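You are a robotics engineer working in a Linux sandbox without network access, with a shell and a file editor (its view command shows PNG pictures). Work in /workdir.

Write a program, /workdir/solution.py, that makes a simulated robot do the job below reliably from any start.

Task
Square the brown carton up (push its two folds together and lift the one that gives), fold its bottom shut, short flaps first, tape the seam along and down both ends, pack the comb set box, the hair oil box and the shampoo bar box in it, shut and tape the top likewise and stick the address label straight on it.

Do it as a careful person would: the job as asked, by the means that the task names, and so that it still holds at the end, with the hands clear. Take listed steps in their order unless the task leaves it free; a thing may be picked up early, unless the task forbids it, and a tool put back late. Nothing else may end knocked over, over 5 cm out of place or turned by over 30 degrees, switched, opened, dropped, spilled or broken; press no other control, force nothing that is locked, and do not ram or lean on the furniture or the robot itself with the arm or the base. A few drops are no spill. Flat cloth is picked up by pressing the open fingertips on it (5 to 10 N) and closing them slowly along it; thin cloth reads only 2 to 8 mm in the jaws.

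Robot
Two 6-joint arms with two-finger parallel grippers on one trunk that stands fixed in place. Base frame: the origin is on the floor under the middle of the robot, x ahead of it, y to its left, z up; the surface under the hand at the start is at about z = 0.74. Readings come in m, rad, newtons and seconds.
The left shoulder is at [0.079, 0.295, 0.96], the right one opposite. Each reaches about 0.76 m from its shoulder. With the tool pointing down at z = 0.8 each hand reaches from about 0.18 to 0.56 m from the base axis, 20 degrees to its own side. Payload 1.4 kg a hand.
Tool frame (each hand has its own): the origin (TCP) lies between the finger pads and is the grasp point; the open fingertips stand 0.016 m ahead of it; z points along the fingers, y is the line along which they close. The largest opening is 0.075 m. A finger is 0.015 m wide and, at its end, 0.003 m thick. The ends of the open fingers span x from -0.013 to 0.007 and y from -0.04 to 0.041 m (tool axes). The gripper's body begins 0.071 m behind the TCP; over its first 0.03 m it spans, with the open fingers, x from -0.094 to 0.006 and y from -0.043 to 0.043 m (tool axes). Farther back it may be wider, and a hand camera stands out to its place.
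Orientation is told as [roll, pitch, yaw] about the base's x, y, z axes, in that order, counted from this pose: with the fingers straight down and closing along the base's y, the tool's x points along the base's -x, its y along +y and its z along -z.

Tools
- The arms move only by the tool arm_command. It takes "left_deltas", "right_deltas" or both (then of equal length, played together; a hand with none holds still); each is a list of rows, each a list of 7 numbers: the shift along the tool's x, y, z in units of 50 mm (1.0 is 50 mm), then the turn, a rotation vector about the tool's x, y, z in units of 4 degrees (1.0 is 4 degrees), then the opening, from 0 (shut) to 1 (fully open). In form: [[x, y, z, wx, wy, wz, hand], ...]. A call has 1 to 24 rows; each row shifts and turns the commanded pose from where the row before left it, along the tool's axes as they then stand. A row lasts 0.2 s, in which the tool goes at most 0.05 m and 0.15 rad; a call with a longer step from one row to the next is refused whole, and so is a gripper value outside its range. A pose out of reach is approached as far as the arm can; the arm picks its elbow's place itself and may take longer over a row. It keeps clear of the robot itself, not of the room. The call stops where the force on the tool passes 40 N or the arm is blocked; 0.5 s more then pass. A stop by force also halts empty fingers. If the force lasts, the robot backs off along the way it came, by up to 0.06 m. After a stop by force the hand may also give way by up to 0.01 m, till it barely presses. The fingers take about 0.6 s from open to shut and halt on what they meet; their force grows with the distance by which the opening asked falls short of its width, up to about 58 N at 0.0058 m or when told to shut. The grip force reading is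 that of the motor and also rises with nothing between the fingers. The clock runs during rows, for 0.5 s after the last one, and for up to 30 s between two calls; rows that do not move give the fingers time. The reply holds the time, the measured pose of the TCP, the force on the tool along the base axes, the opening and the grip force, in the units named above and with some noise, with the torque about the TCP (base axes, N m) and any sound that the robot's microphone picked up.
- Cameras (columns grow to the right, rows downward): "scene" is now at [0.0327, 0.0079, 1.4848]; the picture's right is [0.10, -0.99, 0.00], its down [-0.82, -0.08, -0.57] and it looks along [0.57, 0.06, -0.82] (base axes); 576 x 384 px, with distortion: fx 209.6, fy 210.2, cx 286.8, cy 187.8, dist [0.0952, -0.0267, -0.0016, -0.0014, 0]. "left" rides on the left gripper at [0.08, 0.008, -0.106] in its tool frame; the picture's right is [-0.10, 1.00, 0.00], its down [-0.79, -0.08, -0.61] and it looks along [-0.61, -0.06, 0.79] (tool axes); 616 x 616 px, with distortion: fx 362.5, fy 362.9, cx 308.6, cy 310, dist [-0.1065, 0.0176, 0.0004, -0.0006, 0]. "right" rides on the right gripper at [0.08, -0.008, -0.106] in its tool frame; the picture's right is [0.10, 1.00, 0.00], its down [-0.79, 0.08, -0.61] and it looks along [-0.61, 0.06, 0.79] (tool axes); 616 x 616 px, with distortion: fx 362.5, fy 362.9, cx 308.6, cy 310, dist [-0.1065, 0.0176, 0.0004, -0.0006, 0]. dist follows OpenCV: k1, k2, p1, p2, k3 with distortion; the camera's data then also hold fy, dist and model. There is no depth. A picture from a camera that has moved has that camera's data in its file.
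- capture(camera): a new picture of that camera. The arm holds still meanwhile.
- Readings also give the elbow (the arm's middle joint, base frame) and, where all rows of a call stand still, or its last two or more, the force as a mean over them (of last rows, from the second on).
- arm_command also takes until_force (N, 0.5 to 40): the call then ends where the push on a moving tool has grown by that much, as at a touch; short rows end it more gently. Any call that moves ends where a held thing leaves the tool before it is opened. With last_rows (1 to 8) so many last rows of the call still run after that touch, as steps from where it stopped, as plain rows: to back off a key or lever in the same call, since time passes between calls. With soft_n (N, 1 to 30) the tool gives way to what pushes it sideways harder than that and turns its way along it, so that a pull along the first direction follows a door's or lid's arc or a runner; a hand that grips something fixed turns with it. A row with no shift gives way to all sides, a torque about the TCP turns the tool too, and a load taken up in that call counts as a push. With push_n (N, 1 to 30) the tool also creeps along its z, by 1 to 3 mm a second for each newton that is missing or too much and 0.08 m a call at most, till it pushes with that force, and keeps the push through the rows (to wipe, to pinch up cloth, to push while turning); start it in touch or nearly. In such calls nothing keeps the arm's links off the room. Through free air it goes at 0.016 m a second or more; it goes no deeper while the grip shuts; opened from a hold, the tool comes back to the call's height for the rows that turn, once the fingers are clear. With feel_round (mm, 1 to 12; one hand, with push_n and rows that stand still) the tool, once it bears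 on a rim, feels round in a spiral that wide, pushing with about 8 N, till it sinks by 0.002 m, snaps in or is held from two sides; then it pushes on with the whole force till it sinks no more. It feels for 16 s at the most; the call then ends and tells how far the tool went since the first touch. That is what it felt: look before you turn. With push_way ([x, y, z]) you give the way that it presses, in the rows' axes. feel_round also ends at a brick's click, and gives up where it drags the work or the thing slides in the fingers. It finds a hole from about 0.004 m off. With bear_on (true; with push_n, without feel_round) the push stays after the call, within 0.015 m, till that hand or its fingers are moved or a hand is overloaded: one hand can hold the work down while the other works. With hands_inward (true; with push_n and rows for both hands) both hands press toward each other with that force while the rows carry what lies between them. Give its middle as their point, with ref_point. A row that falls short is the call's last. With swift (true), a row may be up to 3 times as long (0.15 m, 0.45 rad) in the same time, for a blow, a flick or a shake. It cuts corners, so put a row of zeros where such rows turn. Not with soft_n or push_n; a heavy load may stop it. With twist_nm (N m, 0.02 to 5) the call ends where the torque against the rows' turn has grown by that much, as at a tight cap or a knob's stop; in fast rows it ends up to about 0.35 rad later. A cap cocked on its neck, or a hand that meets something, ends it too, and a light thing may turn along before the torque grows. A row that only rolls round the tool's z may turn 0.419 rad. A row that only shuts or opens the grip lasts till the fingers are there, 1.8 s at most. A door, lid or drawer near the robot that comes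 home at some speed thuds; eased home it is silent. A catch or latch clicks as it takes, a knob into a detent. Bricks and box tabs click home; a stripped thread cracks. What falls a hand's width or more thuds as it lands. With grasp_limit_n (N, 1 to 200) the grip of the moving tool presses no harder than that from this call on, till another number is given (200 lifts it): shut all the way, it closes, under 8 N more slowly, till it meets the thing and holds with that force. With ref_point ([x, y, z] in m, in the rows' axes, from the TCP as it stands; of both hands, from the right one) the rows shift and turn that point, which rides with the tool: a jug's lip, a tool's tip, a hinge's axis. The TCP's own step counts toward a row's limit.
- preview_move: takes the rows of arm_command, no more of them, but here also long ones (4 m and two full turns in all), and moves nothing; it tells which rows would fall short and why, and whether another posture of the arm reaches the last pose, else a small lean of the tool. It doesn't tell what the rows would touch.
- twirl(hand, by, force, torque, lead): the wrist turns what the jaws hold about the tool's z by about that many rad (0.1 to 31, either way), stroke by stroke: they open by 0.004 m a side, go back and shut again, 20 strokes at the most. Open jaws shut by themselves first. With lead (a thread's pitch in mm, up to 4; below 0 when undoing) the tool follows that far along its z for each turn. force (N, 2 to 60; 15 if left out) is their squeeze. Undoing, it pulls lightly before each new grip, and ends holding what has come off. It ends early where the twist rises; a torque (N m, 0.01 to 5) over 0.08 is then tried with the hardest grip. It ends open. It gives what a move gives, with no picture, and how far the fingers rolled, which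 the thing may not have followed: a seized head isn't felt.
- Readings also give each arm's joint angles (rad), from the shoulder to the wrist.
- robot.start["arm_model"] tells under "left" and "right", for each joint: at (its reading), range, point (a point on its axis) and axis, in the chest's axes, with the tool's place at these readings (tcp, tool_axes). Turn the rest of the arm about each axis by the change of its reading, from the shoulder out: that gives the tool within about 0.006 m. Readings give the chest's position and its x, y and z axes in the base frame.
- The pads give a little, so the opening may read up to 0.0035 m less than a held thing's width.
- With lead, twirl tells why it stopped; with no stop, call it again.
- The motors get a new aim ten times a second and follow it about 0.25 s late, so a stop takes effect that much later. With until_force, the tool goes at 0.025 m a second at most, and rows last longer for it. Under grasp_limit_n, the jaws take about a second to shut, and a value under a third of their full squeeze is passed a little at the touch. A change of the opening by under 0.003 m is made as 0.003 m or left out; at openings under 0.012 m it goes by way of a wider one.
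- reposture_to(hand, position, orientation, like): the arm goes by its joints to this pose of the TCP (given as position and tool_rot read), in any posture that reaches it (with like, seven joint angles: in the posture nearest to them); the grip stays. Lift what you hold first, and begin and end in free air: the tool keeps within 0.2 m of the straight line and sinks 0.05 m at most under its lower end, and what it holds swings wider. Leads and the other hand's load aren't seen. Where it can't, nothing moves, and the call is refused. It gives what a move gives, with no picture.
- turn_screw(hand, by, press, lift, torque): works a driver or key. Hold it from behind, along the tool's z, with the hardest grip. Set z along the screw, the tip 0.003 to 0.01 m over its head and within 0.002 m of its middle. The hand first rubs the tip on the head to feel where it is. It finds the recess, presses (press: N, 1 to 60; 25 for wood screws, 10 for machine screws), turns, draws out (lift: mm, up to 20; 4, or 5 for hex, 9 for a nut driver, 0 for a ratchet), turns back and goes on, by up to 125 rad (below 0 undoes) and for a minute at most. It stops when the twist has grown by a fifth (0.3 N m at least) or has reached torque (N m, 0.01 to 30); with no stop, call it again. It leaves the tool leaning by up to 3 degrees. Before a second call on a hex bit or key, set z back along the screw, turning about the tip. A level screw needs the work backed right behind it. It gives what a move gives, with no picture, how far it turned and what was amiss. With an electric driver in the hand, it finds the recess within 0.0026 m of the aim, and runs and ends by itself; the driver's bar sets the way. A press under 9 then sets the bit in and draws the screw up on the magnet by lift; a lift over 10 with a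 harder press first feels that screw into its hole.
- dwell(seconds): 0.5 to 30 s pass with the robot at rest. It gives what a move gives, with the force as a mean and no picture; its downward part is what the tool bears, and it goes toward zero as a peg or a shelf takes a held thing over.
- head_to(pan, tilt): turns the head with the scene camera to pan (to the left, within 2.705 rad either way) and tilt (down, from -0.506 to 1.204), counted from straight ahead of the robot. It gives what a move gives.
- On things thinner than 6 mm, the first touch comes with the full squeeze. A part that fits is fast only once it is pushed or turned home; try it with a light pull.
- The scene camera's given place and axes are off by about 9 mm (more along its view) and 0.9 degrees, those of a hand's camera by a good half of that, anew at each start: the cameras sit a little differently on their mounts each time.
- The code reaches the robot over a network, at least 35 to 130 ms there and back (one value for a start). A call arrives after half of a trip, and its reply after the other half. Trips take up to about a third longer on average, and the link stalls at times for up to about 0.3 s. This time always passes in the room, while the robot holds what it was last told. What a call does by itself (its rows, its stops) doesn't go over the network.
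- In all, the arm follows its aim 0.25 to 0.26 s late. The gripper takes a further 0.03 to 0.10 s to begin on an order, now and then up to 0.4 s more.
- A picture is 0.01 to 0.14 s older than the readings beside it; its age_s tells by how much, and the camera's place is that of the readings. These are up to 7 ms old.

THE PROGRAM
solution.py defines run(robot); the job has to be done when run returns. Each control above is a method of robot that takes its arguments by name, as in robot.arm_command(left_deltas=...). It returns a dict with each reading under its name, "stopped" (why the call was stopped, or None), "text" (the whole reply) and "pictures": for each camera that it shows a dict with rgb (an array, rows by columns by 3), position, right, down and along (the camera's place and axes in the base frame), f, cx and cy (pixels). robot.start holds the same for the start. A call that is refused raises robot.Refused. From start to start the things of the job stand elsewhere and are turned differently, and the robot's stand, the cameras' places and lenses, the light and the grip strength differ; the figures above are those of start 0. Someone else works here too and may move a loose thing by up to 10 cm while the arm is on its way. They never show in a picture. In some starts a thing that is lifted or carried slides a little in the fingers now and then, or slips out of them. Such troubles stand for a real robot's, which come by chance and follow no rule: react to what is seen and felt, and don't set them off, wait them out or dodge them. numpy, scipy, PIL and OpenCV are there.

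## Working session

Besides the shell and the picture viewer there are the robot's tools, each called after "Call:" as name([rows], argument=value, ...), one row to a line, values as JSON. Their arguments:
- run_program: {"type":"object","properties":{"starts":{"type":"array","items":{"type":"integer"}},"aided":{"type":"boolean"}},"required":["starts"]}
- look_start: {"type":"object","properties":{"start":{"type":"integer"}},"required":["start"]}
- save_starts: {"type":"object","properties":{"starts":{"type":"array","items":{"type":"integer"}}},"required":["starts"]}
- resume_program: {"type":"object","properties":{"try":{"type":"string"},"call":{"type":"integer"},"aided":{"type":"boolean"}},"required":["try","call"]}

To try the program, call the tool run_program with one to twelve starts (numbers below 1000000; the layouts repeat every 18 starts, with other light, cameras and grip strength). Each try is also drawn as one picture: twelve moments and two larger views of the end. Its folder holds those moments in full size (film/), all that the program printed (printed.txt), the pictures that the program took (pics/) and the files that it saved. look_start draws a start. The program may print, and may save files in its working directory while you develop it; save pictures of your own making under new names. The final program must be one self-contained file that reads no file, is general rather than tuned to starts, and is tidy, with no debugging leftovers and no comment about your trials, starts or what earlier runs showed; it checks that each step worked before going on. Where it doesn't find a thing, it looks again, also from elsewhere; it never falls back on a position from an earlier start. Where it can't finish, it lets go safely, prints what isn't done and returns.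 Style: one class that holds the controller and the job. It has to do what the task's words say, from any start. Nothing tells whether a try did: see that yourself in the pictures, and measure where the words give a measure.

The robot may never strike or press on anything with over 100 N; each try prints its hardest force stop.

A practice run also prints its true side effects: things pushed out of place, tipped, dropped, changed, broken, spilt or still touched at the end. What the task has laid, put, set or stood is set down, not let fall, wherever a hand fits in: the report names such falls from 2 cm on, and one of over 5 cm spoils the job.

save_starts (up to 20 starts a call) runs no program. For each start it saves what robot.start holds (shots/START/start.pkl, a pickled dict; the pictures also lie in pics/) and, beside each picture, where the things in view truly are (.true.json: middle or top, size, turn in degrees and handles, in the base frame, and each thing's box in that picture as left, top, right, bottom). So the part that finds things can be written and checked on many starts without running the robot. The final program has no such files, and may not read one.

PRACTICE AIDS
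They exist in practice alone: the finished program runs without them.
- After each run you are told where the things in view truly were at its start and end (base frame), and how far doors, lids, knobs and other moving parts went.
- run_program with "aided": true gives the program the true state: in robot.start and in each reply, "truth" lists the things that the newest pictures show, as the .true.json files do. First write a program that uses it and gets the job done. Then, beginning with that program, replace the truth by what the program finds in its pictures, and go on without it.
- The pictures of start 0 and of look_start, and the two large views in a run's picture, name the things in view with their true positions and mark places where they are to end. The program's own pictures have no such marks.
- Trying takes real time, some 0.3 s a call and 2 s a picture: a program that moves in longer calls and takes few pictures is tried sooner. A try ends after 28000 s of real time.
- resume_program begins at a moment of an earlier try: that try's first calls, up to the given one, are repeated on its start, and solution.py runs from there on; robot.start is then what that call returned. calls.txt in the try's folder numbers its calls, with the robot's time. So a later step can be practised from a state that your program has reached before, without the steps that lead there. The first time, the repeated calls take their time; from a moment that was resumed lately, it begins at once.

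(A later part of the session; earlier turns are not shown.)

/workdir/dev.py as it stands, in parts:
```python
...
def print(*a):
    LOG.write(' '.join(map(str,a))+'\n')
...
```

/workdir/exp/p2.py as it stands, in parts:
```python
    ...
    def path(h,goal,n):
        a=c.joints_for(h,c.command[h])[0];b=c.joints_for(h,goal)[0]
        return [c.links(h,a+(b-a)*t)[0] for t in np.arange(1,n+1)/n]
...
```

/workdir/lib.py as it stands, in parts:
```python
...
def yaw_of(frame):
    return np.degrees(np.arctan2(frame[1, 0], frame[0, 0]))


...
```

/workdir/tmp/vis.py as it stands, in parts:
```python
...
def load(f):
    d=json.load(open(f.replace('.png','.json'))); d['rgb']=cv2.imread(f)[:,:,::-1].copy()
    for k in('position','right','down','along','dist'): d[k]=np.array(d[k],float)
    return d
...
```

View /workdir/runs/077_start22/pics/000_scene.png

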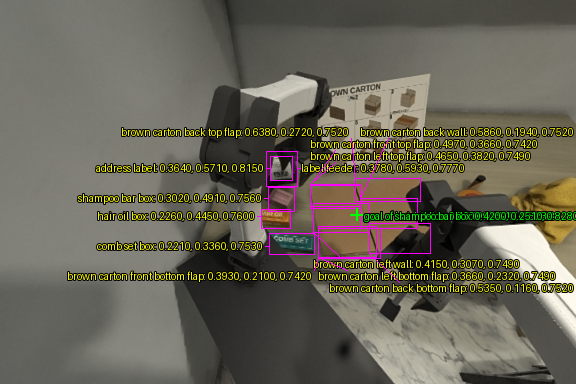

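```bash
cd /workdir && python3 - <<'E'
import pickle,numpy as np,sys
sys.path.insert(0,'.')
from lib import *
np.set_printoptions(precision=3,suppress=True)
for n in range(18):
    d=pickle.load(open(f'tmp/lay_{n}.pkl','rb'));t=d['things'];tc=d['table_corner']
    print(n,'tab',np.round(yaw_of(tc)),tc[:2,3],'c',t['carton'][[0,1,5]],'g',t['gun'][[0,1,5]],'comb',t['comb set box'][[0,1]],'oil',t['hair oil box'][[0,1]],'sh',t['shampoo bar box'][[0,1]],'lab',t['label'][[0,1,5]])
E
```

```text
0 tab 0.0 [0.264 0.428] c [ 0.482 -0.039  1.045] g [ 0.476 -0.408  1.267] comb [0.355 0.192] oil [0.427 0.187] sh [0.514 0.178] lab [0.604 0.2   8.667]
1 tab 0.0 [0.216 0.484] c [0.377 0.007 2.9  ] g [ 0.437 -0.354  1.607] comb [0.311 0.236] oil [0.381 0.22 ] sh [0.465 0.216] lab [ 0.552  0.227 -4.285]
2 tab 0.0 [0.264 0.484] c [ 0.421 -0.034 12.286] g [ 0.458 -0.385  5.649] comb [0.332 0.208] oil [0.427 0.229] sh [0.508 0.229] lab [ 0.593  0.262 -1.223]
3 tab 0.0 [0.264 0.432] c [  0.499  -0.044 -14.067] g [ 0.489 -0.447  9.024] comb [0.344 0.206] oil [0.411 0.268] sh [0.504 0.205] lab [ 0.598  0.206 -0.232]
4 tab 42.0 [-0.026  0.525] c [ 0.444  0.286 56.299] g [ 0.744  0.015 48.061] comb [0.22  0.336] oil [0.225 0.447] sh [0.302 0.492] lab [ 0.365  0.573 57.146]
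5 tab 0.0 [0.216 0.432] c [ 0.453 -0.068 -7.798] g [ 0.438 -0.432  7.195] comb [0.3   0.166] oil [0.373 0.2  ] sh [0.44  0.164] lab [ 0.557  0.18  -9.88 ]
6 tab 0.0 [0.312 0.484] c [0.485 0.014 8.183] g [ 0.503 -0.37  11.382] comb [0.364 0.28 ] oil [0.457 0.246] sh [0.558 0.234] lab [  0.659   0.271 -13.777]
7 tab 1.0 [0.297 0.429] c [ 0.482 -0.048 -4.194] g [ 0.518 -0.421 -5.025] comb [0.378 0.276] oil [0.473 0.211] sh [0.552 0.172] lab [0.642 0.189 0.581]
8 tab 0.0 [0.168 0.528] c [0.363 0.099 4.167] g [  0.383  -0.334 -15.801] comb [0.259 0.355] oil [0.335 0.308] sh [0.421 0.286] lab [0.504 0.294 2.236]
9 tab 0.0 [0.216 0.432] c [ 0.421 -0.051  5.294] g [ 0.44  -0.415 14.195] comb [0.277 0.199] oil [0.376 0.179] sh [0.462 0.183] lab [  0.563   0.206 -15.523]
10 tab -1.0 [0.18  0.485] c [ 0.333 -0.    -5.075] g [ 0.378 -0.396 26.747] comb [0.23  0.252] oil [0.344 0.324] sh [0.374 0.183] lab [ 0.499  0.231 -1.207]
11 tab 0.0 [0.168 0.432] c [ 0.365 -0.064 -9.795] g [ 0.374 -0.432  6.379] comb [0.237 0.235] oil [0.325 0.177] sh [0.408 0.175] lab [  0.511   0.21  -22.395]
12 tab 0.0 [0.264 0.484] c [ 0.489  0.001 -8.838] g [ 0.459 -0.372  9.373] comb [0.34  0.228] oil [0.422 0.258] sh [0.501 0.265] lab [ 0.605  0.247 11.453]
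13 tab -3.0 [0.183 0.439] c [ 0.3   -0.061 -1.381] g [ 0.324 -0.432 -1.757] comb [0.198 0.194] oil [0.278 0.167] sh [0.352 0.201] lab [ 0.457  0.175 23.219]
14 tab 0.0 [0.264 0.432] c [  0.485  -0.066 -20.716] g [ 0.45  -0.461  8.83 ] comb [0.336 0.194] oil [0.441 0.192] sh [0.511 0.266] lab [0.61  0.207 6.812]
15 tab 0.0 [0.168 0.484] c [ 0.345  0.017 10.143] g [ 0.38  -0.348 -2.808] comb [0.248 0.245] oil [0.324 0.263] sh [0.408 0.233] lab [0.509 0.253 0.52 ]
16 tab 0.0 [0.22  0.432] c [ 0.433 -0.042  8.101] g [  0.448  -0.447 -10.793] comb [0.301 0.174] oil [0.414 0.128] sh [0.443 0.217] lab [ 0.562  0.18  -3.232]
17 tab -47.0 [0.602 0.222] c [  0.386  -0.263 -32.23 ] g [  0.107  -0.568 -35.436] comb [0.534 0.077] oil [ 0.518 -0.073] sh [ 0.551 -0.154] lab [  0.674  -0.159 -47.931]
```

Call:
run_program(starts=[30,32,33,34,36,37,38,39,41,42,44,49], aided=true)

```text
start 30: the program ran to its end; ended at 1592 s after 1088 calls; force stops 0; side effects: none; picture: runs/078_start30/film.png
truly, at the start (base frame, m): brown carton middle [0.49, -0.001, 0.742], turned -99.0 degrees; comb set box middle [0.343, 0.225, 0.753], turned 102.0 degrees; brown carton inside top [0.446, 0.007, 0.828], turned -99.0 degrees; hair oil box middle [0.425, 0.255, 0.76], turned -90.0 degrees; shampoo bar box middle [0.504, 0.261, 0.756], turned -101.0 degrees; address label middle [0.607, 0.243, 0.815], turned -79.0 degrees; brown carton left bottom flap middle [0.407, 0.048, 0.749], turned to 0.0 degrees (shut 90.0, open 0.0); brown carton back bottom flap middle [0.371, -0.153, 0.752], turned to 0.0 degrees (shut 90.0, open 0.0); brown carton front bottom flap middle [0.398, 0.014, 0.742], turned to 0.0 degrees (shut 90.0, open 0.0); brown carton left wall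 middle [0.496, 0.034, 0.749], turned to 2.0 degrees (shut 90.0, open 0.0); brown carton back wall middle [0.463, -0.168, 0.752], turned to 178.0 degrees (shut 90.0, open 0.0); label feeder middle [0.633, 0.248, 0.777], turned -79.0 degrees; brown carton left top flap middle [0.585, 0.02, 0.749], turned to 0.0 degrees (shut 90.0, open 0.0); brown carton back top flap middle [0.556, -0.183, 0.752], turned to 0.0 degrees (shut 90.0, open 0.0); brown carton front top flap middle [0.583, -0.016, 0.742], turned to 0.0 degrees (shut 90.0, open 0.0); red tape gun middle [0.462, -0.373, 0.769], turned 9.0 degrees
truly, at the end (base frame, m): brown carton middle [0.502, -0.021, 0.792], turned -45.0 degrees; address label middle [0.466, -0.061, 0.845], turned -136.0 degrees; brown carton back top flap middle [0.414, -0.117, 0.843], turned to 90.2 degrees (shut 90.0, open 0.0); brown carton back wall middle [0.383, -0.148, 0.792], turned to 92.3 degrees (shut 90.0, open 0.0); brown carton left top flap middle [0.388, -0.027, 0.833], turned to 98.6 degrees (shut 90.0, open 0.0); brown carton right top flap middle [0.497, -0.141, 0.839], turned to 90.0 degrees (shut 90.0, open 0.0); brown carton left wall middle [0.356, 0.002, 0.792], turned to 87.7 degrees (shut 90.0, open 0.0); brown carton back bottom flap middle [0.414, -0.117, 0.742], turned to 90.0 degrees (shut 90.0, open 0.0); brown carton front top flap middle [0.471, -0.051, 0.843], turned to 90.3 degrees (shut 90.0, open 0.0); red tape gun middle [0.46, -0.375, 0.769], turned 10.0 degrees; brown carton right wall middle [0.529, -0.17, 0.792], turned to 87.7 degrees (shut 90.0, open 0.0)
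truly, parts that move: brown carton left bottom flap turns from 90 (shut) to 0 (open) degrees: 0 at the start, -0.1 to 163.6 on the way, 89.7 at the end; brown carton back bottom flap turns from 90 (shut) to 0 (open) degrees: 0 at the start, -10.8 to 90 on the way, 90 at the end; brown carton front bottom flap turns from 90 (shut) to 0 (open) degrees: 0 at the start, 0 to 90.8 on the way, 90 at the end; brown carton left wall turns from 90 (shut) to 0 (open) degrees: 2 at the start, 2 to 134 on the way, 87.7 at the end; brown carton back wall turns from 90 (shut) to 0 (open) degrees: 178 at the start, 46 to 178 on the way, 92.3 at the end; brown carton left top flap turns from 90 (shut) to 0 (open) degrees: 0 at the start, -0.6 to 162.7 on the way, 98.6 at the end; brown carton back top flap turns from 90 (shut) to 0 (open) degrees: 0 at the start, -0.7 to 90.3 on the way, 90.2 at the end; brown carton front top flap turns from 90 (shut) to 0 (open) degrees: 0 at the start, -8.5 to 90.3 on the way, 90.3 at the end

start 32: the program ran to its end; ended at 1441 s after 953 calls; force stops 0; side effects: none; picture: runs/078_start32/film.png
truly, at the start (base frame, m): comb set box middle [0.34, 0.193, 0.753], turned -78.0 degrees; brown carton inside top [0.446, -0.05, 0.828], turned -111.0 degrees; hair oil box middle [0.445, 0.19, 0.76], turned -89.0 degrees; shampoo bar box middle [0.515, 0.263, 0.756], turned -86.0 degrees; address label middle [0.614, 0.204, 0.815], turned -83.0 degrees; brown carton front bottom flap middle [0.4, -0.033, 0.742], turned to 0.0 degrees (shut 90.0, open 0.0); brown carton back bottom flap middle [0.34, -0.191, 0.752], turned to 0.0 degrees (shut 90.0, open 0.0); brown carton left bottom flap middle [0.417, -0.001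, 0.749], turned to 0.0 degrees (shut 90.0, open 0.0); brown carton back wall middle [0.427, -0.225, 0.752], turned to 178.0 degrees (shut 90.0, open 0.0); brown carton left wall middle [0.501, -0.033, 0.749], turned to 2.0 degrees (shut 90.0, open 0.0); label feeder middle [0.639, 0.207, 0.777], turned -83.0 degrees; brown carton front top flap middle [0.576, -0.1, 0.742], turned to 0.0 degrees (shut 90.0, open 0.0); brown carton back top flap middle [0.515, -0.258, 0.752], turned to 0.0 degrees (shut 90.0, open 0.0); brown carton left top flap middle [0.585, -0.065, 0.749], turned to 0.0 degrees (shut 90.0, open 0.0)
truly, at the end (base frame, m): brown carton middle [0.505, -0.004, 0.792], turned -43.0 degrees; address label middle [0.47, -0.043, 0.845], turned -133.0 degrees; brown carton back top flap middle [0.421, -0.103, 0.843], turned to 90.2 degrees (shut 90.0, open 0.0); brown carton back wall middle [0.391, -0.135, 0.792], turned to 92.3 degrees (shut 90.0, open 0.0); brown carton left top flap middle [0.391, -0.014, 0.833], turned to 98.5 degrees (shut 90.0, open 0.0); brown carton left wall middle [0.359, 0.014, 0.792], turned to 87.7 degrees (shut 90.0, open 0.0); brown carton right top flap middle [0.505, -0.124, 0.839], turned to 89.9 degrees (shut 90.0, open 0.0); brown carton back bottom flap middle [0.421, -0.103, 0.742], turned to 90.0 degrees (shut 90.0, open 0.0); brown carton front top flap middle [0.475, -0.035, 0.843], turned to 90.2 degrees (shut 90.0, open 0.0); brown carton right wall middle [0.537, -0.152, 0.792], turned to 87.7 degrees (shut 90.0, open 0.0); red tape gun middle [0.455, -0.46, 0.769], turned 10.0 degrees
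truly, parts that move: brown carton front bottom flap turns from 90 (shut) to 0 (open) degrees: 0 at the start, 0 to 90.8 on the way, 90 at the end; brown carton back bottom flap turns from 90 (shut) to 0 (open) degrees: 0 at the start, -11.3 to 90.1 on the way, 90 at the end; brown carton left bottom flap turns from 90 (shut) to 0 (open) degrees: 0 at the start, -0.3 to 164 on the way, 89.7 at the end; brown carton back wall turns from 90 (shut) to 0 (open) degrees: 178 at the start, 45.7 to 178 on the way, 92.3 at the end; brown carton left wall turns from 90 (shut) to 0 (open) degrees: 2 at the start, 2 to 134.3 on the way, 87.7 at the end; brown carton front top flap turns from 90 (shut) to 0 (open) degrees: 0 at the start, -6.9 to 90.2 on the way, 90.2 at the end; brown carton back top flap turns from 90 (shut) to 0 (open) degrees: 0 at the start, 0 to 90.3 on the way, 90.2 at the end; brown carton left top flap turns from 90 (shut) to 0 (open) degrees: 0 at the start, -3.6 to 162.5 on the way, 98.5 at the end

start 33: the program ran to its end; ended at 1506 s after 979 calls; force stops 0; side effects: none; picture: runs/078_start33/film.png
truly, at the start (base frame, m): brown carton middle [0.347, 0.016, 0.742], turned -80.0 degrees; comb set box middle [0.25, 0.243, 0.753], turned -84.0 degrees; brown carton inside top [0.303, 0.008, 0.828], turned -80.0 degrees; hair oil box middle [0.327, 0.26, 0.76], turned -97.0 degrees; shampoo bar box middle [0.41, 0.23, 0.756], turned -99.0 degrees; address label middle [0.51, 0.25, 0.815], turned -90.0 degrees; brown carton left bottom flap middle [0.252, 0.035, 0.749], turned to 0.0 degrees (shut 90.0, open 0.0); brown carton front bottom flap middle [0.254, 0.0, 0.742], turned to 0.0 degrees (shut 90.0, open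 0.0); brown carton left wall middle [0.341, 0.051, 0.749], turned to 2.0 degrees (shut 90.0, open 0.0); label feeder middle [0.536, 0.25, 0.777], turned -90.0 degrees; brown carton back bottom flap middle [0.283, -0.167, 0.752], turned to 0.0 degrees (shut 90.0, open 0.0); brown carton left top flap middle [0.429, 0.066, 0.749], turned to 0.0 degrees (shut 90.0, open 0.0); brown carton back wall middle [0.376, -0.151, 0.752], turned to 178.0 degrees (shut 90.0, open 0.0); brown carton front top flap middle [0.439, 0.032, 0.742], turned to 0.0 degrees (shut 90.0, open 0.0); brown carton back top flap middle [0.468, -0.135, 0.752], turned to 0.0 degrees (shut 90.0, open 0.0); red tape gun middle [0.382, -0.348, 0.769], turned -3.0 degrees
truly, at the end (base frame, m): brown carton middle [0.49, -0.025, 0.792], turned -45.0 degrees; address label middle [0.452, -0.068, 0.845], turned -135.0 degrees; brown carton back top flap middle [0.403, -0.123, 0.843], turned to 90.2 degrees (shut 90.0, open 0.0); brown carton back wall middle [0.373, -0.154, 0.792], turned to 92.3 degrees (shut 90.0, open 0.0); red tape gun middle [0.379, -0.347, 0.769], turned -3.0 degrees; brown carton left top flap middle [0.376, -0.033, 0.832], turned to 98.9 degrees (shut 90.0, open 0.0); brown carton right top flap middle [0.486, -0.146, 0.839], turned to 90.0 degrees (shut 90.0, open 0.0); brown carton left wall middle [0.344, -0.004, 0.792], turned to 87.7 degrees (shut 90.0, open 0.0); brown carton back bottom flap middle [0.403, -0.123, 0.742], turned to 90.0 degrees (shut 90.0, open 0.0); brown carton front top flap middle [0.46, -0.056, 0.843], turned to 90.3 degrees (shut 90.0, open 0.0); brown carton right wall middle [0.518, -0.175, 0.792], turned to 87.7 degrees (shut 90.0, open 0.0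); label feeder middle [0.534, 0.252, 0.777], turned -91.0 degrees
truly, parts that move: brown carton left bottom flap turns from 90 (shut) to 0 (open) degrees: 0 at the start, 0 to 165 on the way, 89.7 at the end; brown carton front bottom flap turns from 90 (shut) to 0 (open) degrees: 0 at the start, -0.2 to 90.7 on the way, 90 at the end; brown carton left wall turns from 90 (shut) to 0 (open) degrees: 2 at the start, 2 to 133.9 on the way, 87.7 at the end; brown carton back bottom flap turns from 90 (shut) to 0 (open) degrees: 0 at the start, -11.1 to 90.5 on the way, 90 at the end; brown carton left top flap turns from 90 (shut) to 0 (open) degrees: 0 at the start, 0 to 163.2 on the way, 98.9 at the end; brown carton back wall turns from 90 (shut) to 0 (open) degrees: 178 at the start, 46.1 to 178 on the way, 92.3 at the end; brown carton front top flap turns from 90 (shut) to 0 (open) degrees: 0 at the start, -4 to 90.3 on the way, 90.3 at the end; brown carton back top flap turns from 90 (shut) to 0 (open) degrees: 0 at the start, 0 to 90.3 on the way, 90.2 at the end

start 34: the program ran to its end; ended at 1463 s after 1014 calls; force stops 0; side effects: none; picture: runs/078_start34/film.png
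truly, at the start (base frame, m): brown carton middle [0.432, -0.041, 0.742], turned -82.0 degrees; comb set box middle [0.303, 0.173, 0.753], turned -93.0 degrees; brown carton inside top [0.388, -0.047, 0.828], turned -82.0 degrees; hair oil box middle [0.414, 0.127, 0.76], turned -5.0 degrees; shampoo bar box middle [0.444, 0.215, 0.756], turned 123.0 degrees; address label middle [0.563, 0.178, 0.815], turned -93.0 degrees; brown carton left bottom flap middle [0.339, -0.018, 0.749], turned to 0.0 degrees (shut 90.0, open 0.0); brown carton front bottom flap middle [0.339, -0.053, 0.742], turned to 0.0 degrees (shut 90.0, open 0.0); brown carton left wall middle [0.428, -0.006, 0.749], turned to 2.0 degrees (shut 90.0, open 0.0); brown carton back bottom flap middle [0.362, -0.222, 0.752], turned to 0.0 degrees (shut 90.0, open 0.0); brown carton back wall middle [0.455, -0.209, 0.752], turned to 178.0 degrees (shut 90.0, open 0.0); brown carton left top flap middle [0.517, 0.006, 0.749], turned to 0.0 degrees (shut 90.0, open 0.0); label feeder middle [0.589, 0.177, 0.777], turned -93.0 degrees; brown carton front top flap middle [0.525, -0.029, 0.742], turned to 0.0 degrees (shut 90.0, open 0.0); brown carton back top flap middle [0.548, -0.197, 0.752], turned to 0.0 degrees (shut 90.0, open 0.0)
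truly, at the end (base frame, m): brown carton middle [0.5, -0.02, 0.792], turned -46.0 degrees; address label middle [0.464, -0.06, 0.845], turned -137.0 degrees; brown carton back top flap middle [0.411, -0.115, 0.843], turned to 90.2 degrees (shut 90.0, open 0.0); brown carton back wall middle [0.38, -0.145, 0.792], turned to 92.3 degrees (shut 90.0, open 0.0); brown carton left top flap middle [0.386, -0.025, 0.833], turned to 98.8 degrees (shut 90.0, open 0.0); brown carton right top flap middle [0.494, -0.14, 0.839], turned to 89.9 degrees (shut 90.0, open 0.0); brown carton left wall middle [0.355, 0.005, 0.792], turned to 87.7 degrees (shut 90.0, open 0.0); brown carton back bottom flap middle [0.411, -0.115, 0.742], turned to 90.0 degrees (shut 90.0, open 0.0); brown carton front top flap middle [0.469, -0.05, 0.843], turned to 89.8 degrees (shut 90.0, open 0.0); brown carton right wall middle [0.525, -0.17, 0.792], turned to 87.7 degrees (shut 90.0, open 0.0); red tape gun middle [0.442, -0.447, 0.769], turned -11.0 degrees
truly, parts that move: brown carton left bottom flap turns from 90 (shut) to 0 (open) degrees: 0 at the start, -1.2 to 164.8 on the way, 89.7 at the end; brown carton front bottom flap turns from 90 (shut) to 0 (open) degrees: 0 at the start, 0 to 90.7 on the way, 90 at the end; brown carton left wall turns from 90 (shut) to 0 (open) degrees: 2 at the start, 2 to 134.1 on the way, 87.7 at the end; brown carton back bottom flap turns from 90 (shut) to 0 (open) degrees: 0 at the start, -12 to 90.3 on the way, 90 at the end; brown carton back wall turns from 90 (shut) to 0 (open) degrees: 178 at the start, 45.9 to 178 on the way, 92.3 at the end; brown carton left top flap turns from 90 (shut) to 0 (open) degrees: 0 at the start, -1.9 to 163.2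 on the way, 98.8 at the end; brown carton front top flap turns from 90 (shut) to 0 (open) degrees: 0 at the start, -3.4 to 89.8 on the way, 89.8 at the end; brown carton back top flap turns from 90 (shut) to 0 (open) degrees: 0 at the start, -0.9 to 90.3 on the way, 90.2 at the end

start 36: the program ran to its end; ended at 1429 s after 973 calls; force stops 0; side effects: none; picture: runs/078_start36/film.png
truly, at the start (base frame, m): brown carton middle [0.486, -0.035, 0.742], turned -89.0 degrees; comb set box middle [0.358, 0.193, 0.753], turned -91.0 degrees; brown carton inside top [0.441, -0.036, 0.828], turned -89.0 degrees; hair oil box middle [0.429, 0.188, 0.76], turned -95.0 degrees; shampoo bar box middle [0.516, 0.18, 0.756], turned -90.0 degrees; address label middle [0.606, 0.202, 0.815], turned -81.0 degrees; brown carton front bottom flap middle [0.392, -0.037, 0.742], turned to 0.0 degrees (shut 90.0, open 0.0); brown carton left bottom flap middle [0.395, -0.002, 0.749], turned to 0.0 degrees (shut 90.0, open 0.0); brown carton back bottom flap middle [0.396, -0.207, 0.752], turned to 0.0 degrees (shut 90.0, open 0.0); brown carton left wall middle [0.485, 0.0, 0.749], turned to 2.0 degrees (shut 90.0, open 0.0); brown carton back wall middle [0.489, -0.205, 0.752], turned to 178.0 degrees (shut 90.0, open 0.0); brown carton left top flap middle [0.575, 0.002, 0.749], turned to 0.0 degrees (shut 90.0, open 0.0); brown carton front top flap middle [0.58, -0.033, 0.742], turned to 0.0 degrees (shut 90.0, open 0.0); brown carton back top flap middle [0.583, -0.203, 0.752], turned to 0.0 degrees (shut 90.0, open 0.0); label feeder middle [0.632, 0.206, 0.777], turned -81.0 degrees; red tape gun middle [0.483, -0.404, 0.769], turned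 2.0 degrees
truly, at the end (base frame, m): brown carton middle [0.485, -0.014, 0.792], turned -44.0 degrees; address label middle [0.451, -0.053, 0.845], turned -134.0 degrees; brown carton back top flap middle [0.4, -0.113, 0.843], turned to 90.2 degrees (shut 90.0, open 0.0); brown carton back wall middle [0.37, -0.144, 0.792], turned to 92.3 degrees (shut 90.0, open 0.0); brown carton left top flap middle [0.371, -0.023, 0.833], turned to 98.2 degrees (shut 90.0, open 0.0); brown carton right top flap middle [0.483, -0.134, 0.839], turned to 89.9 degrees (shut 90.0, open 0.0); brown carton left wall middle [0.339, 0.005, 0.792], turned to 87.7 degrees (shut 90.0, open 0.0); brown carton front top flap middle [0.455, -0.045, 0.843], turned to 90.0 degrees (shut 90.0, open 0.0); brown carton back bottom flap middle [0.4, -0.113, 0.742], turned to 90.0 degrees (shut 90.0, open 0.0); brown carton right wall middle [0.516, -0.163, 0.792], turned to 87.7 degrees (shut 90.0, open 0.0); red tape gun middle [0.477, -0.404, 0.769], turned 1.0 degrees
truly, parts that move: brown carton front bottom flap turns from 90 (shut) to 0 (open) degrees: 0 at the start, 0 to 90.8 on the way, 90 at the end; brown carton left bottom flap turns from 90 (shut) to 0 (open) degrees: 0 at the start, 0 to 162.5 on the way, 89.7 at the end; brown carton back bottom flap turns from 90 (shut) to 0 (open) degrees: 0 at the start, -10.4 to 90.2 on the way, 90 at the end; brown carton left wall turns from 90 (shut) to 0 (open) degrees: 2 at the start, 2 to 134.7 on the way, 87.7 at the end; brown carton back wall turns from 90 (shut) to 0 (open) degrees: 178 at the start, 45.3 to 178 on the way, 92.3 at the end; brown carton left top flap turns from 90 (shut) to 0 (open) degrees: 0 at the start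, -0.2 to 162.1 on the way, 98.2 at the end; brown carton front top flap turns from 90 (shut) to 0 (open) degrees: 0 at the start, -10.6 to 90 on the way, 90 at the end; brown carton back top flap turns from 90 (shut) to 0 (open) degrees: 0 at the start, -1.3 to 90.3 on the way, 90.2 at the end

start 37: the program ran to its end; ended at 1500 s after 966 calls; force stops 0; side effects: none; picture: runs/078_start37/film.png
truly, at the start (base frame, m): brown carton middle [0.38, 0.006, 0.742], turned -87.0 degrees; comb set box middle [0.314, 0.233, 0.753], turned -89.0 degrees; brown carton inside top [0.335, 0.004, 0.828], turned -87.0 degrees; hair oil box middle [0.383, 0.217, 0.76], turned -86.0 degrees; shampoo bar box middle [0.467, 0.212, 0.756], turned -99.0 degrees; address label middle [0.554, 0.223, 0.815], turned -94.0 degrees; brown carton back bottom flap middle [0.295, -0.168, 0.752], turned to 0.0 degrees (shut 90.0, open 0.0); brown carton front bottom flap middle [0.286, 0.001, 0.742], turned to 0.0 degrees (shut 90.0, open 0.0); brown carton left bottom flap middle [0.288, 0.037, 0.749], turned to 0.0 degrees (shut 90.0, open 0.0); brown carton back wall middle [0.389, -0.164, 0.752], turned to 178.0 degrees (shut 90.0, open 0.0); brown carton left wall middle [0.378, 0.041, 0.749], turned to 2.0 degrees (shut 90.0, open 0.0); brown carton back top flap middle [0.482, -0.159, 0.752], turned to 0.0 degrees (shut 90.0, open 0.0); brown carton front top flap middle [0.474, 0.011, 0.742], turned to 0.0 degrees (shut 90.0, open 0.0); brown carton left top flap middle [0.468, 0.046, 0.749], turned to 0.0 degrees (shut 90.0, open 0.0); label feeder middle [0.58, 0.222, 0.777], turned -94.0 degrees; red tape gun middle [0.443, -0.355, 0.769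], turned 2.0 degrees
truly, at the end (base frame, m): brown carton middle [0.49, -0.045, 0.792], turned -45.0 degrees; address label middle [0.453, -0.085, 0.845], turned -135.0 degrees; brown carton back top flap middle [0.403, -0.142, 0.843], turned to 90.2 degrees (shut 90.0, open 0.0); brown carton back wall middle [0.373, -0.173, 0.792], turned to 92.3 degrees (shut 90.0, open 0.0); brown carton left top flap middle [0.376, -0.052, 0.833], turned to 98.3 degrees (shut 90.0, open 0.0); brown carton right top flap middle [0.486, -0.165, 0.839], turned to 89.9 degrees (shut 90.0, open 0.0); brown carton front top flap middle [0.46, -0.075, 0.843], turned to 90.0 degrees (shut 90.0, open 0.0); brown carton back bottom flap middle [0.403, -0.142, 0.742], turned to 90.0 degrees (shut 90.0, open 0.0); brown carton left wall middle [0.344, -0.023, 0.792], turned to 87.7 degrees (shut 90.0, open 0.0); red tape gun middle [0.442, -0.355, 0.769], turned 2.0 degrees; brown carton right wall middle [0.518, -0.194, 0.792], turned to 87.7 degrees (shut 90.0, open 0.0); label feeder middle [0.581, 0.222, 0.777], turned -95.0 degrees
truly, parts that move: brown carton back bottom flap turns from 90 (shut) to 0 (open) degrees: 0 at the start, -10.8 to 90.1 on the way, 90 at the end; brown carton front bottom flap turns from 90 (shut) to 0 (open) degrees: 0 at the start, -0.7 to 90.8 on the way, 90 at the end; brown carton left bottom flap turns from 90 (shut) to 0 (open) degrees: 0 at the start, -0.2 to 164 on the way, 89.7 at the end; brown carton back wall turns from 90 (shut) to 0 (open) degrees: 178 at the start, 46.3 to 178 on the way, 92.3 at the end; brown carton left wall turns from 90 (shut) to 0 (open) degrees: 2 at the start, 2 to 133.7 on the way, 87.7 at the end; brown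 carton back top flap turns from 90 (shut) to 0 (open) degrees: 0 at the start, -0.6 to 90.3 on the way, 90.2 at the end; brown carton front top flap turns from 90 (shut) to 0 (open) degrees: 0 at the start, -4.8 to 90 on the way, 90 at the end; brown carton left top flap turns from 90 (shut) to 0 (open) degrees: 0 at the start, -0.8 to 162.2 on the way, 98.3 at the end

start 38: the program ran to its end; ended at 1490 s after 971 calls; force stops 0; side effects: none; picture: runs/078_start38/film.png
truly, at the start (base frame, m): brown carton middle [0.424, -0.039, 0.742], turned -78.0 degrees; comb set box middle [0.336, 0.202, 0.753], turned -88.0 degrees; brown carton inside top [0.38, -0.048, 0.828], turned -78.0 degrees; hair oil box middle [0.43, 0.223, 0.76], turned -88.0 degrees; shampoo bar box middle [0.511, 0.222, 0.756], turned -78.0 degrees; address label middle [0.595, 0.255, 0.815], turned -91.0 degrees; brown carton left bottom flap middle [0.328, -0.023, 0.749], turned to 0.0 degrees (shut 90.0, open 0.0); brown carton front bottom flap middle [0.332, -0.058, 0.742], turned to 0.0 degrees (shut 90.0, open 0.0); brown carton left wall middle [0.416, -0.005, 0.749], turned to 2.0 degrees (shut 90.0, open 0.0); brown carton back bottom flap middle [0.367, -0.225, 0.752], turned to 0.0 degrees (shut 90.0, open 0.0); brown carton back wall middle [0.459, -0.205, 0.752], turned to 178.0 degrees (shut 90.0, open 0.0); brown carton left top flap middle [0.504, 0.014, 0.749], turned to 0.0 degrees (shut 90.0, open 0.0); brown carton front top flap middle [0.515, -0.019, 0.742], turned to 0.0 degrees (shut 90.0, open 0.0); brown carton back top flap middle [0.551, -0.185, 0.752], turned to 0.0 degrees (shut 90.0, open 0.0); label feeder middle [0.621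, 0.254, 0.777], turned -91.0 degrees; red tape gun middle [0.463, -0.389, 0.769], turned 5.0 degrees
truly, at the end (base frame, m): brown carton middle [0.491, -0.033, 0.792], turned -44.0 degrees; address label middle [0.455, -0.072, 0.845], turned -135.0 degrees; brown carton back top flap middle [0.404, -0.131, 0.843], turned to 90.2 degrees (shut 90.0, open 0.0); brown carton back wall middle [0.374, -0.162, 0.792], turned to 92.3 degrees (shut 90.0, open 0.0); brown carton left top flap middle [0.377, -0.041, 0.833], turned to 98.7 degrees (shut 90.0, open 0.0); brown carton right top flap middle [0.488, -0.153, 0.839], turned to 89.9 degrees (shut 90.0, open 0.0); brown carton front top flap middle [0.461, -0.064, 0.843], turned to 90.0 degrees (shut 90.0, open 0.0); brown carton back bottom flap middle [0.404, -0.131, 0.742], turned to 90.0 degrees (shut 90.0, open 0.0); brown carton left wall middle [0.345, -0.013, 0.792], turned to 87.7 degrees (shut 90.0, open 0.0); red tape gun middle [0.459, -0.391, 0.769], turned 5.0 degrees; brown carton right wall middle [0.52, -0.182, 0.792], turned to 87.7 degrees (shut 90.0, open 0.0)
truly, parts that move: brown carton left bottom flap turns from 90 (shut) to 0 (open) degrees: 0 at the start, -0.5 to 164.1 on the way, 89.7 at the end; brown carton front bottom flap turns from 90 (shut) to 0 (open) degrees: 0 at the start, 0 to 90.7 on the way, 90 at the end; brown carton left wall turns from 90 (shut) to 0 (open) degrees: 2 at the start, 2 to 134.1 on the way, 87.7 at the end; brown carton back bottom flap turns from 90 (shut) to 0 (open) degrees: 0 at the start, -10.4 to 90.5 on the way, 90 at the end; brown carton back wall turns from 90 (shut) to 0 (open) degrees: 178 at the start, 45.9 to 178 on the way, 92.3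 at the end; brown carton left top flap turns from 90 (shut) to 0 (open) degrees: 0 at the start, 0 to 162.8 on the way, 98.7 at the end; brown carton front top flap turns from 90 (shut) to 0 (open) degrees: 0 at the start, -0.6 to 90 on the way, 90 at the end; brown carton back top flap turns from 90 (shut) to 0 (open) degrees: 0 at the start, -0.3 to 90.3 on the way, 90.2 at the end

start 39: the program ran to its end; ended at 1459 s after 996 calls; force stops 0; side effects: none; picture: runs/078_start39/film.png
truly, at the start (base frame, m): brown carton middle [0.501, -0.043, 0.742], turned -104.0 degrees; comb set box middle [0.345, 0.205, 0.753], turned -90.0 degrees; brown carton inside top [0.457, -0.032, 0.828], turned -104.0 degrees; hair oil box middle [0.412, 0.267, 0.76], turned -85.0 degrees; shampoo bar box middle [0.505, 0.205, 0.756], turned -90.0 degrees; address label middle [0.599, 0.205, 0.815], turned -90.0 degrees; brown carton back bottom flap middle [0.368, -0.185, 0.752], turned to 0.0 degrees (shut 90.0, open 0.0); brown carton front bottom flap middle [0.41, -0.02, 0.742], turned to 0.0 degrees (shut 90.0, open 0.0); brown carton left bottom flap middle [0.422, 0.013, 0.749], turned to 0.0 degrees (shut 90.0, open 0.0); brown carton right bottom flap middle [0.364, -0.22, 0.745], turned to -0.0 degrees (shut 90.0, open 0.0); brown carton back wall middle [0.459, -0.207, 0.752], turned to 178.0 degrees (shut 90.0, open 0.0); brown carton left wall middle [0.509, -0.008, 0.749], turned to 2.0 degrees (shut 90.0, open 0.0); brown carton back top flap middle [0.55, -0.23, 0.752], turned to 0.0 degrees (shut 90.0, open 0.0); brown carton front top flap middle [0.592, -0.065, 0.742], turned to 0.0 degrees (shut 90.0, open 0.0); brown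 carton left top flap middle [0.596, -0.03, 0.749], turned to 0.0 degrees (shut 90.0, open 0.0); label feeder middle [0.625, 0.205, 0.777], turned -90.0 degrees
truly, at the end (base frame, m): brown carton middle [0.491, -0.013, 0.792], turned -43.0 degrees; address label middle [0.454, -0.059, 0.846], turned -133.0 degrees; brown carton back top flap middle [0.407, -0.113, 0.843], turned to 90.2 degrees (shut 90.0, open 0.0); brown carton back wall middle [0.377, -0.144, 0.792], turned to 92.2 degrees (shut 90.0, open 0.0); brown carton left top flap middle [0.377, -0.024, 0.833], turned to 98.1 degrees (shut 90.0, open 0.0); brown carton right top flap middle [0.49, -0.134, 0.839], turned to 90.0 degrees (shut 90.0, open 0.0); brown carton left wall middle [0.345, 0.004, 0.792], turned to 87.8 degrees (shut 90.0, open 0.0); brown carton back bottom flap middle [0.407, -0.113, 0.742], turned to 90.0 degrees (shut 90.0, open 0.0); brown carton front top flap middle [0.461, -0.045, 0.843], turned to 90.3 degrees (shut 90.0, open 0.0); brown carton right wall middle [0.523, -0.162, 0.792], turned to 87.8 degrees (shut 90.0, open 0.0); red tape gun middle [0.495, -0.446, 0.769], turned 9.0 degrees
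truly, parts that move: brown carton back bottom flap turns from 90 (shut) to 0 (open) degrees: 0 at the start, -11.6 to 90.1 on the way, 90 at the end; brown carton front bottom flap turns from 90 (shut) to 0 (open) degrees: 0 at the start, 0 to 90.8 on the way, 90 at the end; brown carton left bottom flap turns from 90 (shut) to 0 (open) degrees: 0 at the start, -1.3 to 164.4 on the way, 89.7 at the end; brown carton right bottom flap turns from 90 (shut) to 0 (open) degrees: -0 at the start, -0 to 163.3 on the way, 89.7 at the end; brown carton back wall turns from 90 (shut) to 0 (open) degrees: 178 at the start, 45.4 to 178 on the way, 92.2 at the end; brown carton left wall turns from 90 (shut) to 0 (open) degrees: 2 at the start, 2 to 134.6 on the way, 87.8 at the end; brown carton back top flap turns from 90 (shut) to 0 (open) degrees: 0 at the start, -0.1 to 90.3 on the way, 90.2 at the end; brown carton front top flap turns from 90 (shut) to 0 (open) degrees: 0 at the start, -5.6 to 90.3 on the way, 90.3 at the end

start 41: the program ran to its end; ended at 1548 s after 1039 calls; force stops 0; side effects: none; picture: runs/078_start41/film.png
truly, at the start (base frame, m): brown carton middle [0.456, -0.07, 0.742], turned -98.0 degrees; comb set box middle [0.304, 0.163, 0.753], turned -94.0 degrees; brown carton inside top [0.411, -0.064, 0.828], turned -98.0 degrees; hair oil box middle [0.377, 0.196, 0.76], turned -88.0 degrees; shampoo bar box middle [0.443, 0.161, 0.756], turned -89.0 degrees; address label middle [0.56, 0.176, 0.815], turned -100.0 degrees; brown carton front bottom flap middle [0.363, -0.057, 0.742], turned to 0.0 degrees (shut 90.0, open 0.0); brown carton left bottom flap middle [0.371, -0.022, 0.749], turned to 0.0 degrees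 (shut 90.0, open 0.0); brown carton back bottom flap middle [0.339, -0.225, 0.752], turned to 0.0 degrees (shut 90.0, open 0.0); brown carton left wall middle [0.46, -0.035, 0.749], turned to 2.0 degrees (shut 90.0, open 0.0); brown carton back wall middle [0.432, -0.238, 0.752], turned to 178.0 degrees (shut 90.0, open 0.0); label feeder middle [0.586, 0.172, 0.777], turned -100.0 degrees; brown carton front top flap middle [0.548, -0.083, 0.742], turned to 0.0 degrees (shut 90.0, open 0.0); brown carton left top flap middle [0.55, -0.048, 0.749], turned to 0.0 degrees (shut 90.0, open 0.0); brown carton back top flap middle [0.525, -0.251, 0.752], turned to 0.0 degrees (shut 90.0, open 0.0); red tape gun middle [0.443, -0.434, 0.769], turned 7.0 degrees
truly, at the end (base frame, m): brown carton middle [0.495, 0.015, 0.792], turned -42.0 degrees; address label middle [0.46, -0.029, 0.845], turned -133.0 degrees; brown carton back top flap middle [0.413, -0.086, 0.843], turned to 90.2 degrees (shut 90.0, open 0.0); brown carton back wall middle [0.384, -0.118, 0.792], turned to 92.3 degrees (shut 90.0, open 0.0); brown carton left wall middle [0.349, 0.03, 0.792], turned to 87.7 degrees (shut 90.0, open 0.0); brown carton left top flap middle [0.382, 0.002, 0.833], turned to 98.3 degrees (shut 90.0, open 0.0); brown carton right top flap middle [0.497, -0.106, 0.839], turned to 89.9 degrees (shut 90.0, open 0.0); brown carton back bottom flap middle [0.413, -0.086, 0.742], turned to 90.0 degrees (shut 90.0, open 0.0); brown carton front top flap middle [0.466, -0.017, 0.843], turned to 90.0 degrees (shut 90.0, open 0.0); red tape gun middle [0.444, -0.435, 0.769], turned 7.0 degrees; brown carton right wall middle [0.53, -0.133, 0.792], turned to 87.7 degrees (shut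 90.0, open 0.0); label feeder middle [0.586, 0.172, 0.777], turned -100.0 degrees
truly, parts that move: brown carton front bottom flap turns from 90 (shut) to 0 (open) degrees: 0 at the start, 0 to 90.8 on the way, 90 at the end; brown carton left bottom flap turns from 90 (shut) to 0 (open) degrees: 0 at the start, -0.4 to 163 on the way, 89.7 at the end; brown carton back bottom flap turns from 90 (shut) to 0 (open) degrees: 0 at the start, -11.1 to 90.3 on the way, 90 at the end; brown carton left wall turns from 90 (shut) to 0 (open) degrees: 2 at the start, 2 to 134.1 on the way, 87.7 at the end; brown carton back wall turns from 90 (shut) to 0 (open) degrees: 178 at the start, 45.9 to 178 on the way, 92.3 at the end; brown carton front top flap turns from 90 (shut) to 0 (open) degrees: 0 at the start, -4.7 to 90 on the way, 90 at the end; brown carton left top flap turns from 90 (shut) to 0 (open) degrees: 0 at the start, -1.8 to 162.2 on the way, 98.3 at the end; brown carton back top flap turns from 90 (shut) to 0 (open) degrees: 0 at the start, -0.2 to 90.3 on the way, 90.2 at the end

start 42: the program ran to its end; ended at 1473 s after 1011 calls; force stops 0; side effects: none; picture: runs/078_start42/film.png
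truly, at the start (base frame, m): brown carton middle [0.488, 0.012, 0.742], turned -82.0 degrees; comb set box middle [0.367, 0.275, 0.753], turned 96.0 degrees; brown carton inside top [0.444, 0.006, 0.828], turned -82.0 degrees; hair oil box middle [0.482, 0.244, 0.76], turned -81.0 degrees; shampoo bar box middle [0.56, 0.229, 0.756], turned -95.0 degrees; address label middle [0.661, 0.266, 0.815], turned -104.0 degrees; brown carton left bottom flap middle [0.394, 0.034, 0.749], turned to 0.0 degrees (shut 90.0, open 0.0); brown carton front bottom flap middle [0.395, -0.001, 0.742], turned to 0.0 degrees (shut 90.0, open 0.0); brown carton back bottom flap middle [0.419, -0.17, 0.752], turned to 0.0 degrees (shut 90.0, open 0.0); brown carton left wall middle [0.483, 0.047, 0.749], turned to 2.0 degrees (shut 90.0, open 0.0); brown carton back wall middle [0.512, -0.156, 0.752], turned to 178.0 degrees (shut 90.0, open 0.0); brown carton left top flap middle [0.572, 0.059, 0.749], turned to 0.0 degrees (shut 90.0, open 0.0); brown carton front top flap middle [0.581, 0.025, 0.742], turned to 0.0 degrees (shut 90.0, open 0.0); brown carton back top flap middle [0.605, -0.143, 0.752], turned to 0.0 degrees (shut 90.0, open 0.0); label feeder middle [0.686, 0.26, 0.777], turned -104.0 degrees
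truly, at the end (base frame, m): brown carton middle [0.503, -0.015, 0.792], turned -42.0 degrees; address label middle [0.472, -0.055, 0.845], turned -132.0 degrees; brown carton back top flap middle [0.42, -0.116, 0.843], turned to 90.2 degrees (shut 90.0, open 0.0); brown carton back wall middle [0.391, -0.148, 0.792], turned to 92.3 degrees (shut 90.0, open 0.0); brown carton left top flap middle [0.389, -0.027, 0.832], turned to 98.9 degrees (shut 90.0, open 0.0); brown carton right top flap middle [0.504, -0.135, 0.839], turned to 90.0 degrees (shut 90.0, open 0.0); brown carton left wall middle [0.356, 0.0, 0.792], turned to 87.7 degrees (shut 90.0, open 0.0); brown carton back bottom flap middle [0.42, -0.116, 0.742], turned to 90.0 degrees (shut 90.0, open 0.0); brown carton front top flap middle [0.474, -0.047, 0.843], turned to 90.3 degrees (shut 90.0, open 0.0); brown carton right wall middle [0.537, -0.163, 0.792], turned to 87.7 degrees (shut 90.0, open 0.0); red tape gun middle [0.506, -0.377, 0.769], turned 11.0 degrees
truly, parts that move: brown carton left bottom flap turns from 90 (shut) to 0 (open) degrees: 0 at the start, 0 to 165.3 on the way, 89.7 at the end; brown carton front bottom flap turns from 90 (shut) to 0 (open) degrees: 0 at the start, -0.8 to 90.6 on the way, 90 at the end; brown carton back bottom flap turns from 90 (shut) to 0 (open) degrees: 0 at the start, -9.5 to 90.5 on the way, 90 at the end; brown carton left wall turns from 90 (shut) to 0 (open) degrees: 2 at the start, 2 to 134.1 on the way, 87.7 at the end; brown carton back wall turns from 90 (shut) to 0 (open) degrees: 178 at the start, 45.9 to 178 on the way, 92.3 at the end; brown carton left top flap turns from 90 (shut) to 0 (open) degrees: 0 at the start, -2.1 to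 163.3 on the way, 98.9 at the end; brown carton front top flap turns from 90 (shut) to 0 (open) degrees: 0 at the start, -5 to 90.3 on the way, 90.3 at the end; brown carton back top flap turns from 90 (shut) to 0 (open) degrees: 0 at the start, -0.9 to 90.3 on the way, 90.2 at the end

start 44: the program ran to its end; ended at 1503 s after 1015 calls; force stops 0; side effects: none; picture: runs/078_start44/film.png
truly, at the start (base frame, m): brown carton middle [0.366, 0.101, 0.742], turned -86.0 degrees; comb set box middle [0.261, 0.355, 0.753], turned 88.0 degrees; brown carton inside top [0.322, 0.098, 0.828], turned -86.0 degrees; hair oil box middle [0.337, 0.308, 0.76], turned -93.0 degrees; shampoo bar box middle [0.424, 0.287, 0.756], turned -92.0 degrees; address label middle [0.506, 0.295, 0.815], turned -88.0 degrees; brown carton back bottom flap middle [0.285, -0.075, 0.752], turned to 0.0 degrees (shut 90.0, open 0.0); brown carton front bottom flap middle [0.273, 0.094, 0.742], turned to 0.0 degrees (shut 90.0, open 0.0); brown carton left bottom flap middle [0.274, 0.13, 0.749], turned to 0.0 degrees (shut 90.0, open 0.0); brown carton back wall middle [0.378, -0.068, 0.752], turned to 178.0 degrees (shut 90.0, open 0.0); brown carton left wall middle [0.364, 0.136, 0.749], turned to 2.0 degrees (shut 90.0, open 0.0); brown carton back top flap middle [0.472, -0.061, 0.752], turned to 0.0 degrees (shut 90.0, open 0.0); brown carton front top flap middle [0.46, 0.108, 0.742], turned to 0.0 degrees (shut 90.0, open 0.0); brown carton left top flap middle [0.453, 0.143, 0.749], turned to 0.0 degrees (shut 90.0, open 0.0); label feeder middle [0.532, 0.296, 0.777], turned -88.0 degrees; red tape gun middle [0.388, -0.332, 0.769], turned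 -16.0 degrees
truly, at the end (base frame, m): brown carton middle [0.481, 0.02, 0.792], turned -44.0 degrees; address label middle [0.451, -0.022, 0.846], turned -134.0 degrees; brown carton back top flap middle [0.394, -0.078, 0.843], turned to 90.2 degrees (shut 90.0, open 0.0); brown carton back wall middle [0.364, -0.109, 0.792], turned to 92.3 degrees (shut 90.0, open 0.0); red tape gun middle [0.393, -0.331, 0.769], turned -16.0 degrees; brown carton left wall middle [0.335, 0.041, 0.792], turned to 87.7 degrees (shut 90.0, open 0.0); brown carton left top flap middle [0.367, 0.012, 0.833], turned to 98.8 degrees (shut 90.0, open 0.0); brown carton right top flap middle [0.478, -0.1, 0.839], turned to 89.9 degrees (shut 90.0, open 0.0); brown carton front top flap middle [0.451, -0.011, 0.843], turned to 89.9 degrees (shut 90.0, open 0.0); brown carton right wall middle [0.51, -0.13, 0.792], turned to 87.7 degrees (shut 90.0, open 0.0); label feeder middle [0.532, 0.296, 0.777], turned -88.0 degrees
truly, parts that move: brown carton back bottom flap turns from 90 (shut) to 0 (open) degrees: 0 at the start, -10.6 to 90 on the way, 90 at the end; brown carton front bottom flap turns from 90 (shut) to 0 (open) degrees: 0 at the start, 0 to 90.8 on the way, 90.3 at the end; brown carton left bottom flap turns from 90 (shut) to 0 (open) degrees: 0 at the start, -0.8 to 165 on the way, 89.7 at the end; brown carton back wall turns from 90 (shut) to 0 (open) degrees: 178 at the start, 46.2 to 178 on the way, 92.3 at the end; brown carton left wall turns from 90 (shut) to 0 (open) degrees: 2 at the start, 2 to 133.8 on the way, 87.7 at the end; brown carton back top flap turns from 90 (shut) to 0 (open) degrees: 0 at the start, -0.6 to 90.3 on the way, 90.2 at the end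; brown carton front top flap turns from 90 (shut) to 0 (open) degrees: 0 at the start, -9.7 to 90 on the way, 89.9 at the end; brown carton left top flap turns from 90 (shut) to 0 (open) degrees: 0 at the start, 0 to 163 on the way, 98.8 at the end

start 49: the program ran to its end; ended at 1779 s after 1161 calls; force stops 0; side effects: none; picture: runs/078_start49/film.png
truly, at the start (base frame, m): brown carton middle [0.305, -0.059, 0.742], turned -91.0 degrees; comb set box middle [0.201, 0.193, 0.753], turned -96.0 degrees; brown carton inside top [0.26, -0.058, 0.828], turned -91.0 degrees; hair oil box middle [0.281, 0.167, 0.76], turned -84.0 degrees; shampoo bar box middle [0.355, 0.201, 0.756], turned -85.0 degrees; address label middle [0.46, 0.175, 0.815], turned -67.0 degrees; brown carton left wall middle [0.306, -0.024, 0.749], turned to 2.0 degrees (shut 90.0, open 0.0); brown carton left top flap middle [0.395, -0.026, 0.749], turned to 0.0 degrees (shut 90.0, open 0.0); brown carton front top flap middle [0.399, -0.061, 0.742], turned to 0.0 degrees (shut 90.0, open 0.0); label feeder middle [0.484, 0.185, 0.777], turned -67.0 degrees; brown carton left bottom flap middle [0.216, -0.022, 0.749], turned to 0.0 degrees (shut 90.0, open 0.0); brown carton front bottom flap middle [0.211, -0.057, 0.742], turned to 0.0 degrees (shut 90.0, open 0.0); brown carton back wall middle [0.301, -0.229, 0.752], turned to 178.0 degrees (shut 90.0, open 0.0); brown carton back top flap middle [0.395, -0.231, 0.752], turned to 0.0 degrees (shut 90.0, open 0.0); brown carton back bottom flap middle [0.207, -0.227, 0.752], turned to 0.0 degrees (shut 90.0, open 0.0); red tape gun middle [0.331, -0.431, 0.769], turned -1.0 degrees
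truly, at the end (base frame, m): brown carton middle [0.49, -0.032, 0.792], turned -43.0 degrees; address label middle [0.458, -0.074, 0.845], turned -133.0 degrees; brown carton back top flap middle [0.406, -0.131, 0.843], turned to 90.2 degrees (shut 90.0, open 0.0); brown carton back wall middle [0.376, -0.163, 0.792], turned to 92.2 degrees (shut 90.0, open 0.0); brown carton left top flap middle [0.377, -0.042, 0.833], turned to 98.6 degrees (shut 90.0, open 0.0); red tape gun middle [0.338, -0.435, 0.769], turned -2.0 degrees; brown carton right top flap middle [0.49, -0.152, 0.839], turned to 89.9 degrees (shut 90.0, open 0.0); brown carton front top flap middle [0.461, -0.063, 0.843], turned to 89.8 degrees (shut 90.0, open 0.0); brown carton back bottom flap middle [0.406, -0.131, 0.742], turned to 90.0 degrees (shut 90.0, open 0.0); brown carton left wall middle [0.344, -0.014, 0.792], turned to 87.8 degrees (shut 90.0, open 0.0); label feeder middle [0.48, 0.188, 0.777], turned -69.0 degrees; brown carton right wall middle [0.522, -0.18, 0.792], turned to 87.8 degrees (shut 90.0, open 0.0)
truly, parts that move: brown carton left wall turns from 90 (shut) to 0 (open) degrees: 2 at the start, 2 to 135 on the way, 87.8 at the end; brown carton left top flap turns from 90 (shut) to 0 (open) degrees: 0 at the start, 0 to 162.7 on the way, 98.6 at the end; brown carton front top flap turns from 90 (shut) to 0 (open) degrees: 0 at the start, -7 to 89.8 on the way, 89.8 at the end; brown carton left bottom flap turns from 90 (shut) to 0 (open) degrees: 0 at the start, 0 to 162.9 on the way, 89.7 at the end; brown carton front bottom flap turns from 90 (shut) to 0 (open) degrees: 0 at the start, 0 to 90.8 on the way, 90 at the end; brown carton back wall turns from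 90 (shut) to 0 (open) degrees: 178 at the start, 45 to 178 on the way, 92.2 at the end; brown carton back top flap turns from 90 (shut) to 0 (open) degrees: 0 at the start, -0.5 to 90.3 on the way, 90.2 at the end; brown carton back bottom flap turns from 90 (shut) to 0 (open) degrees: 0 at the start, -9.4 to 90.3 on the way, 90 at the end
```

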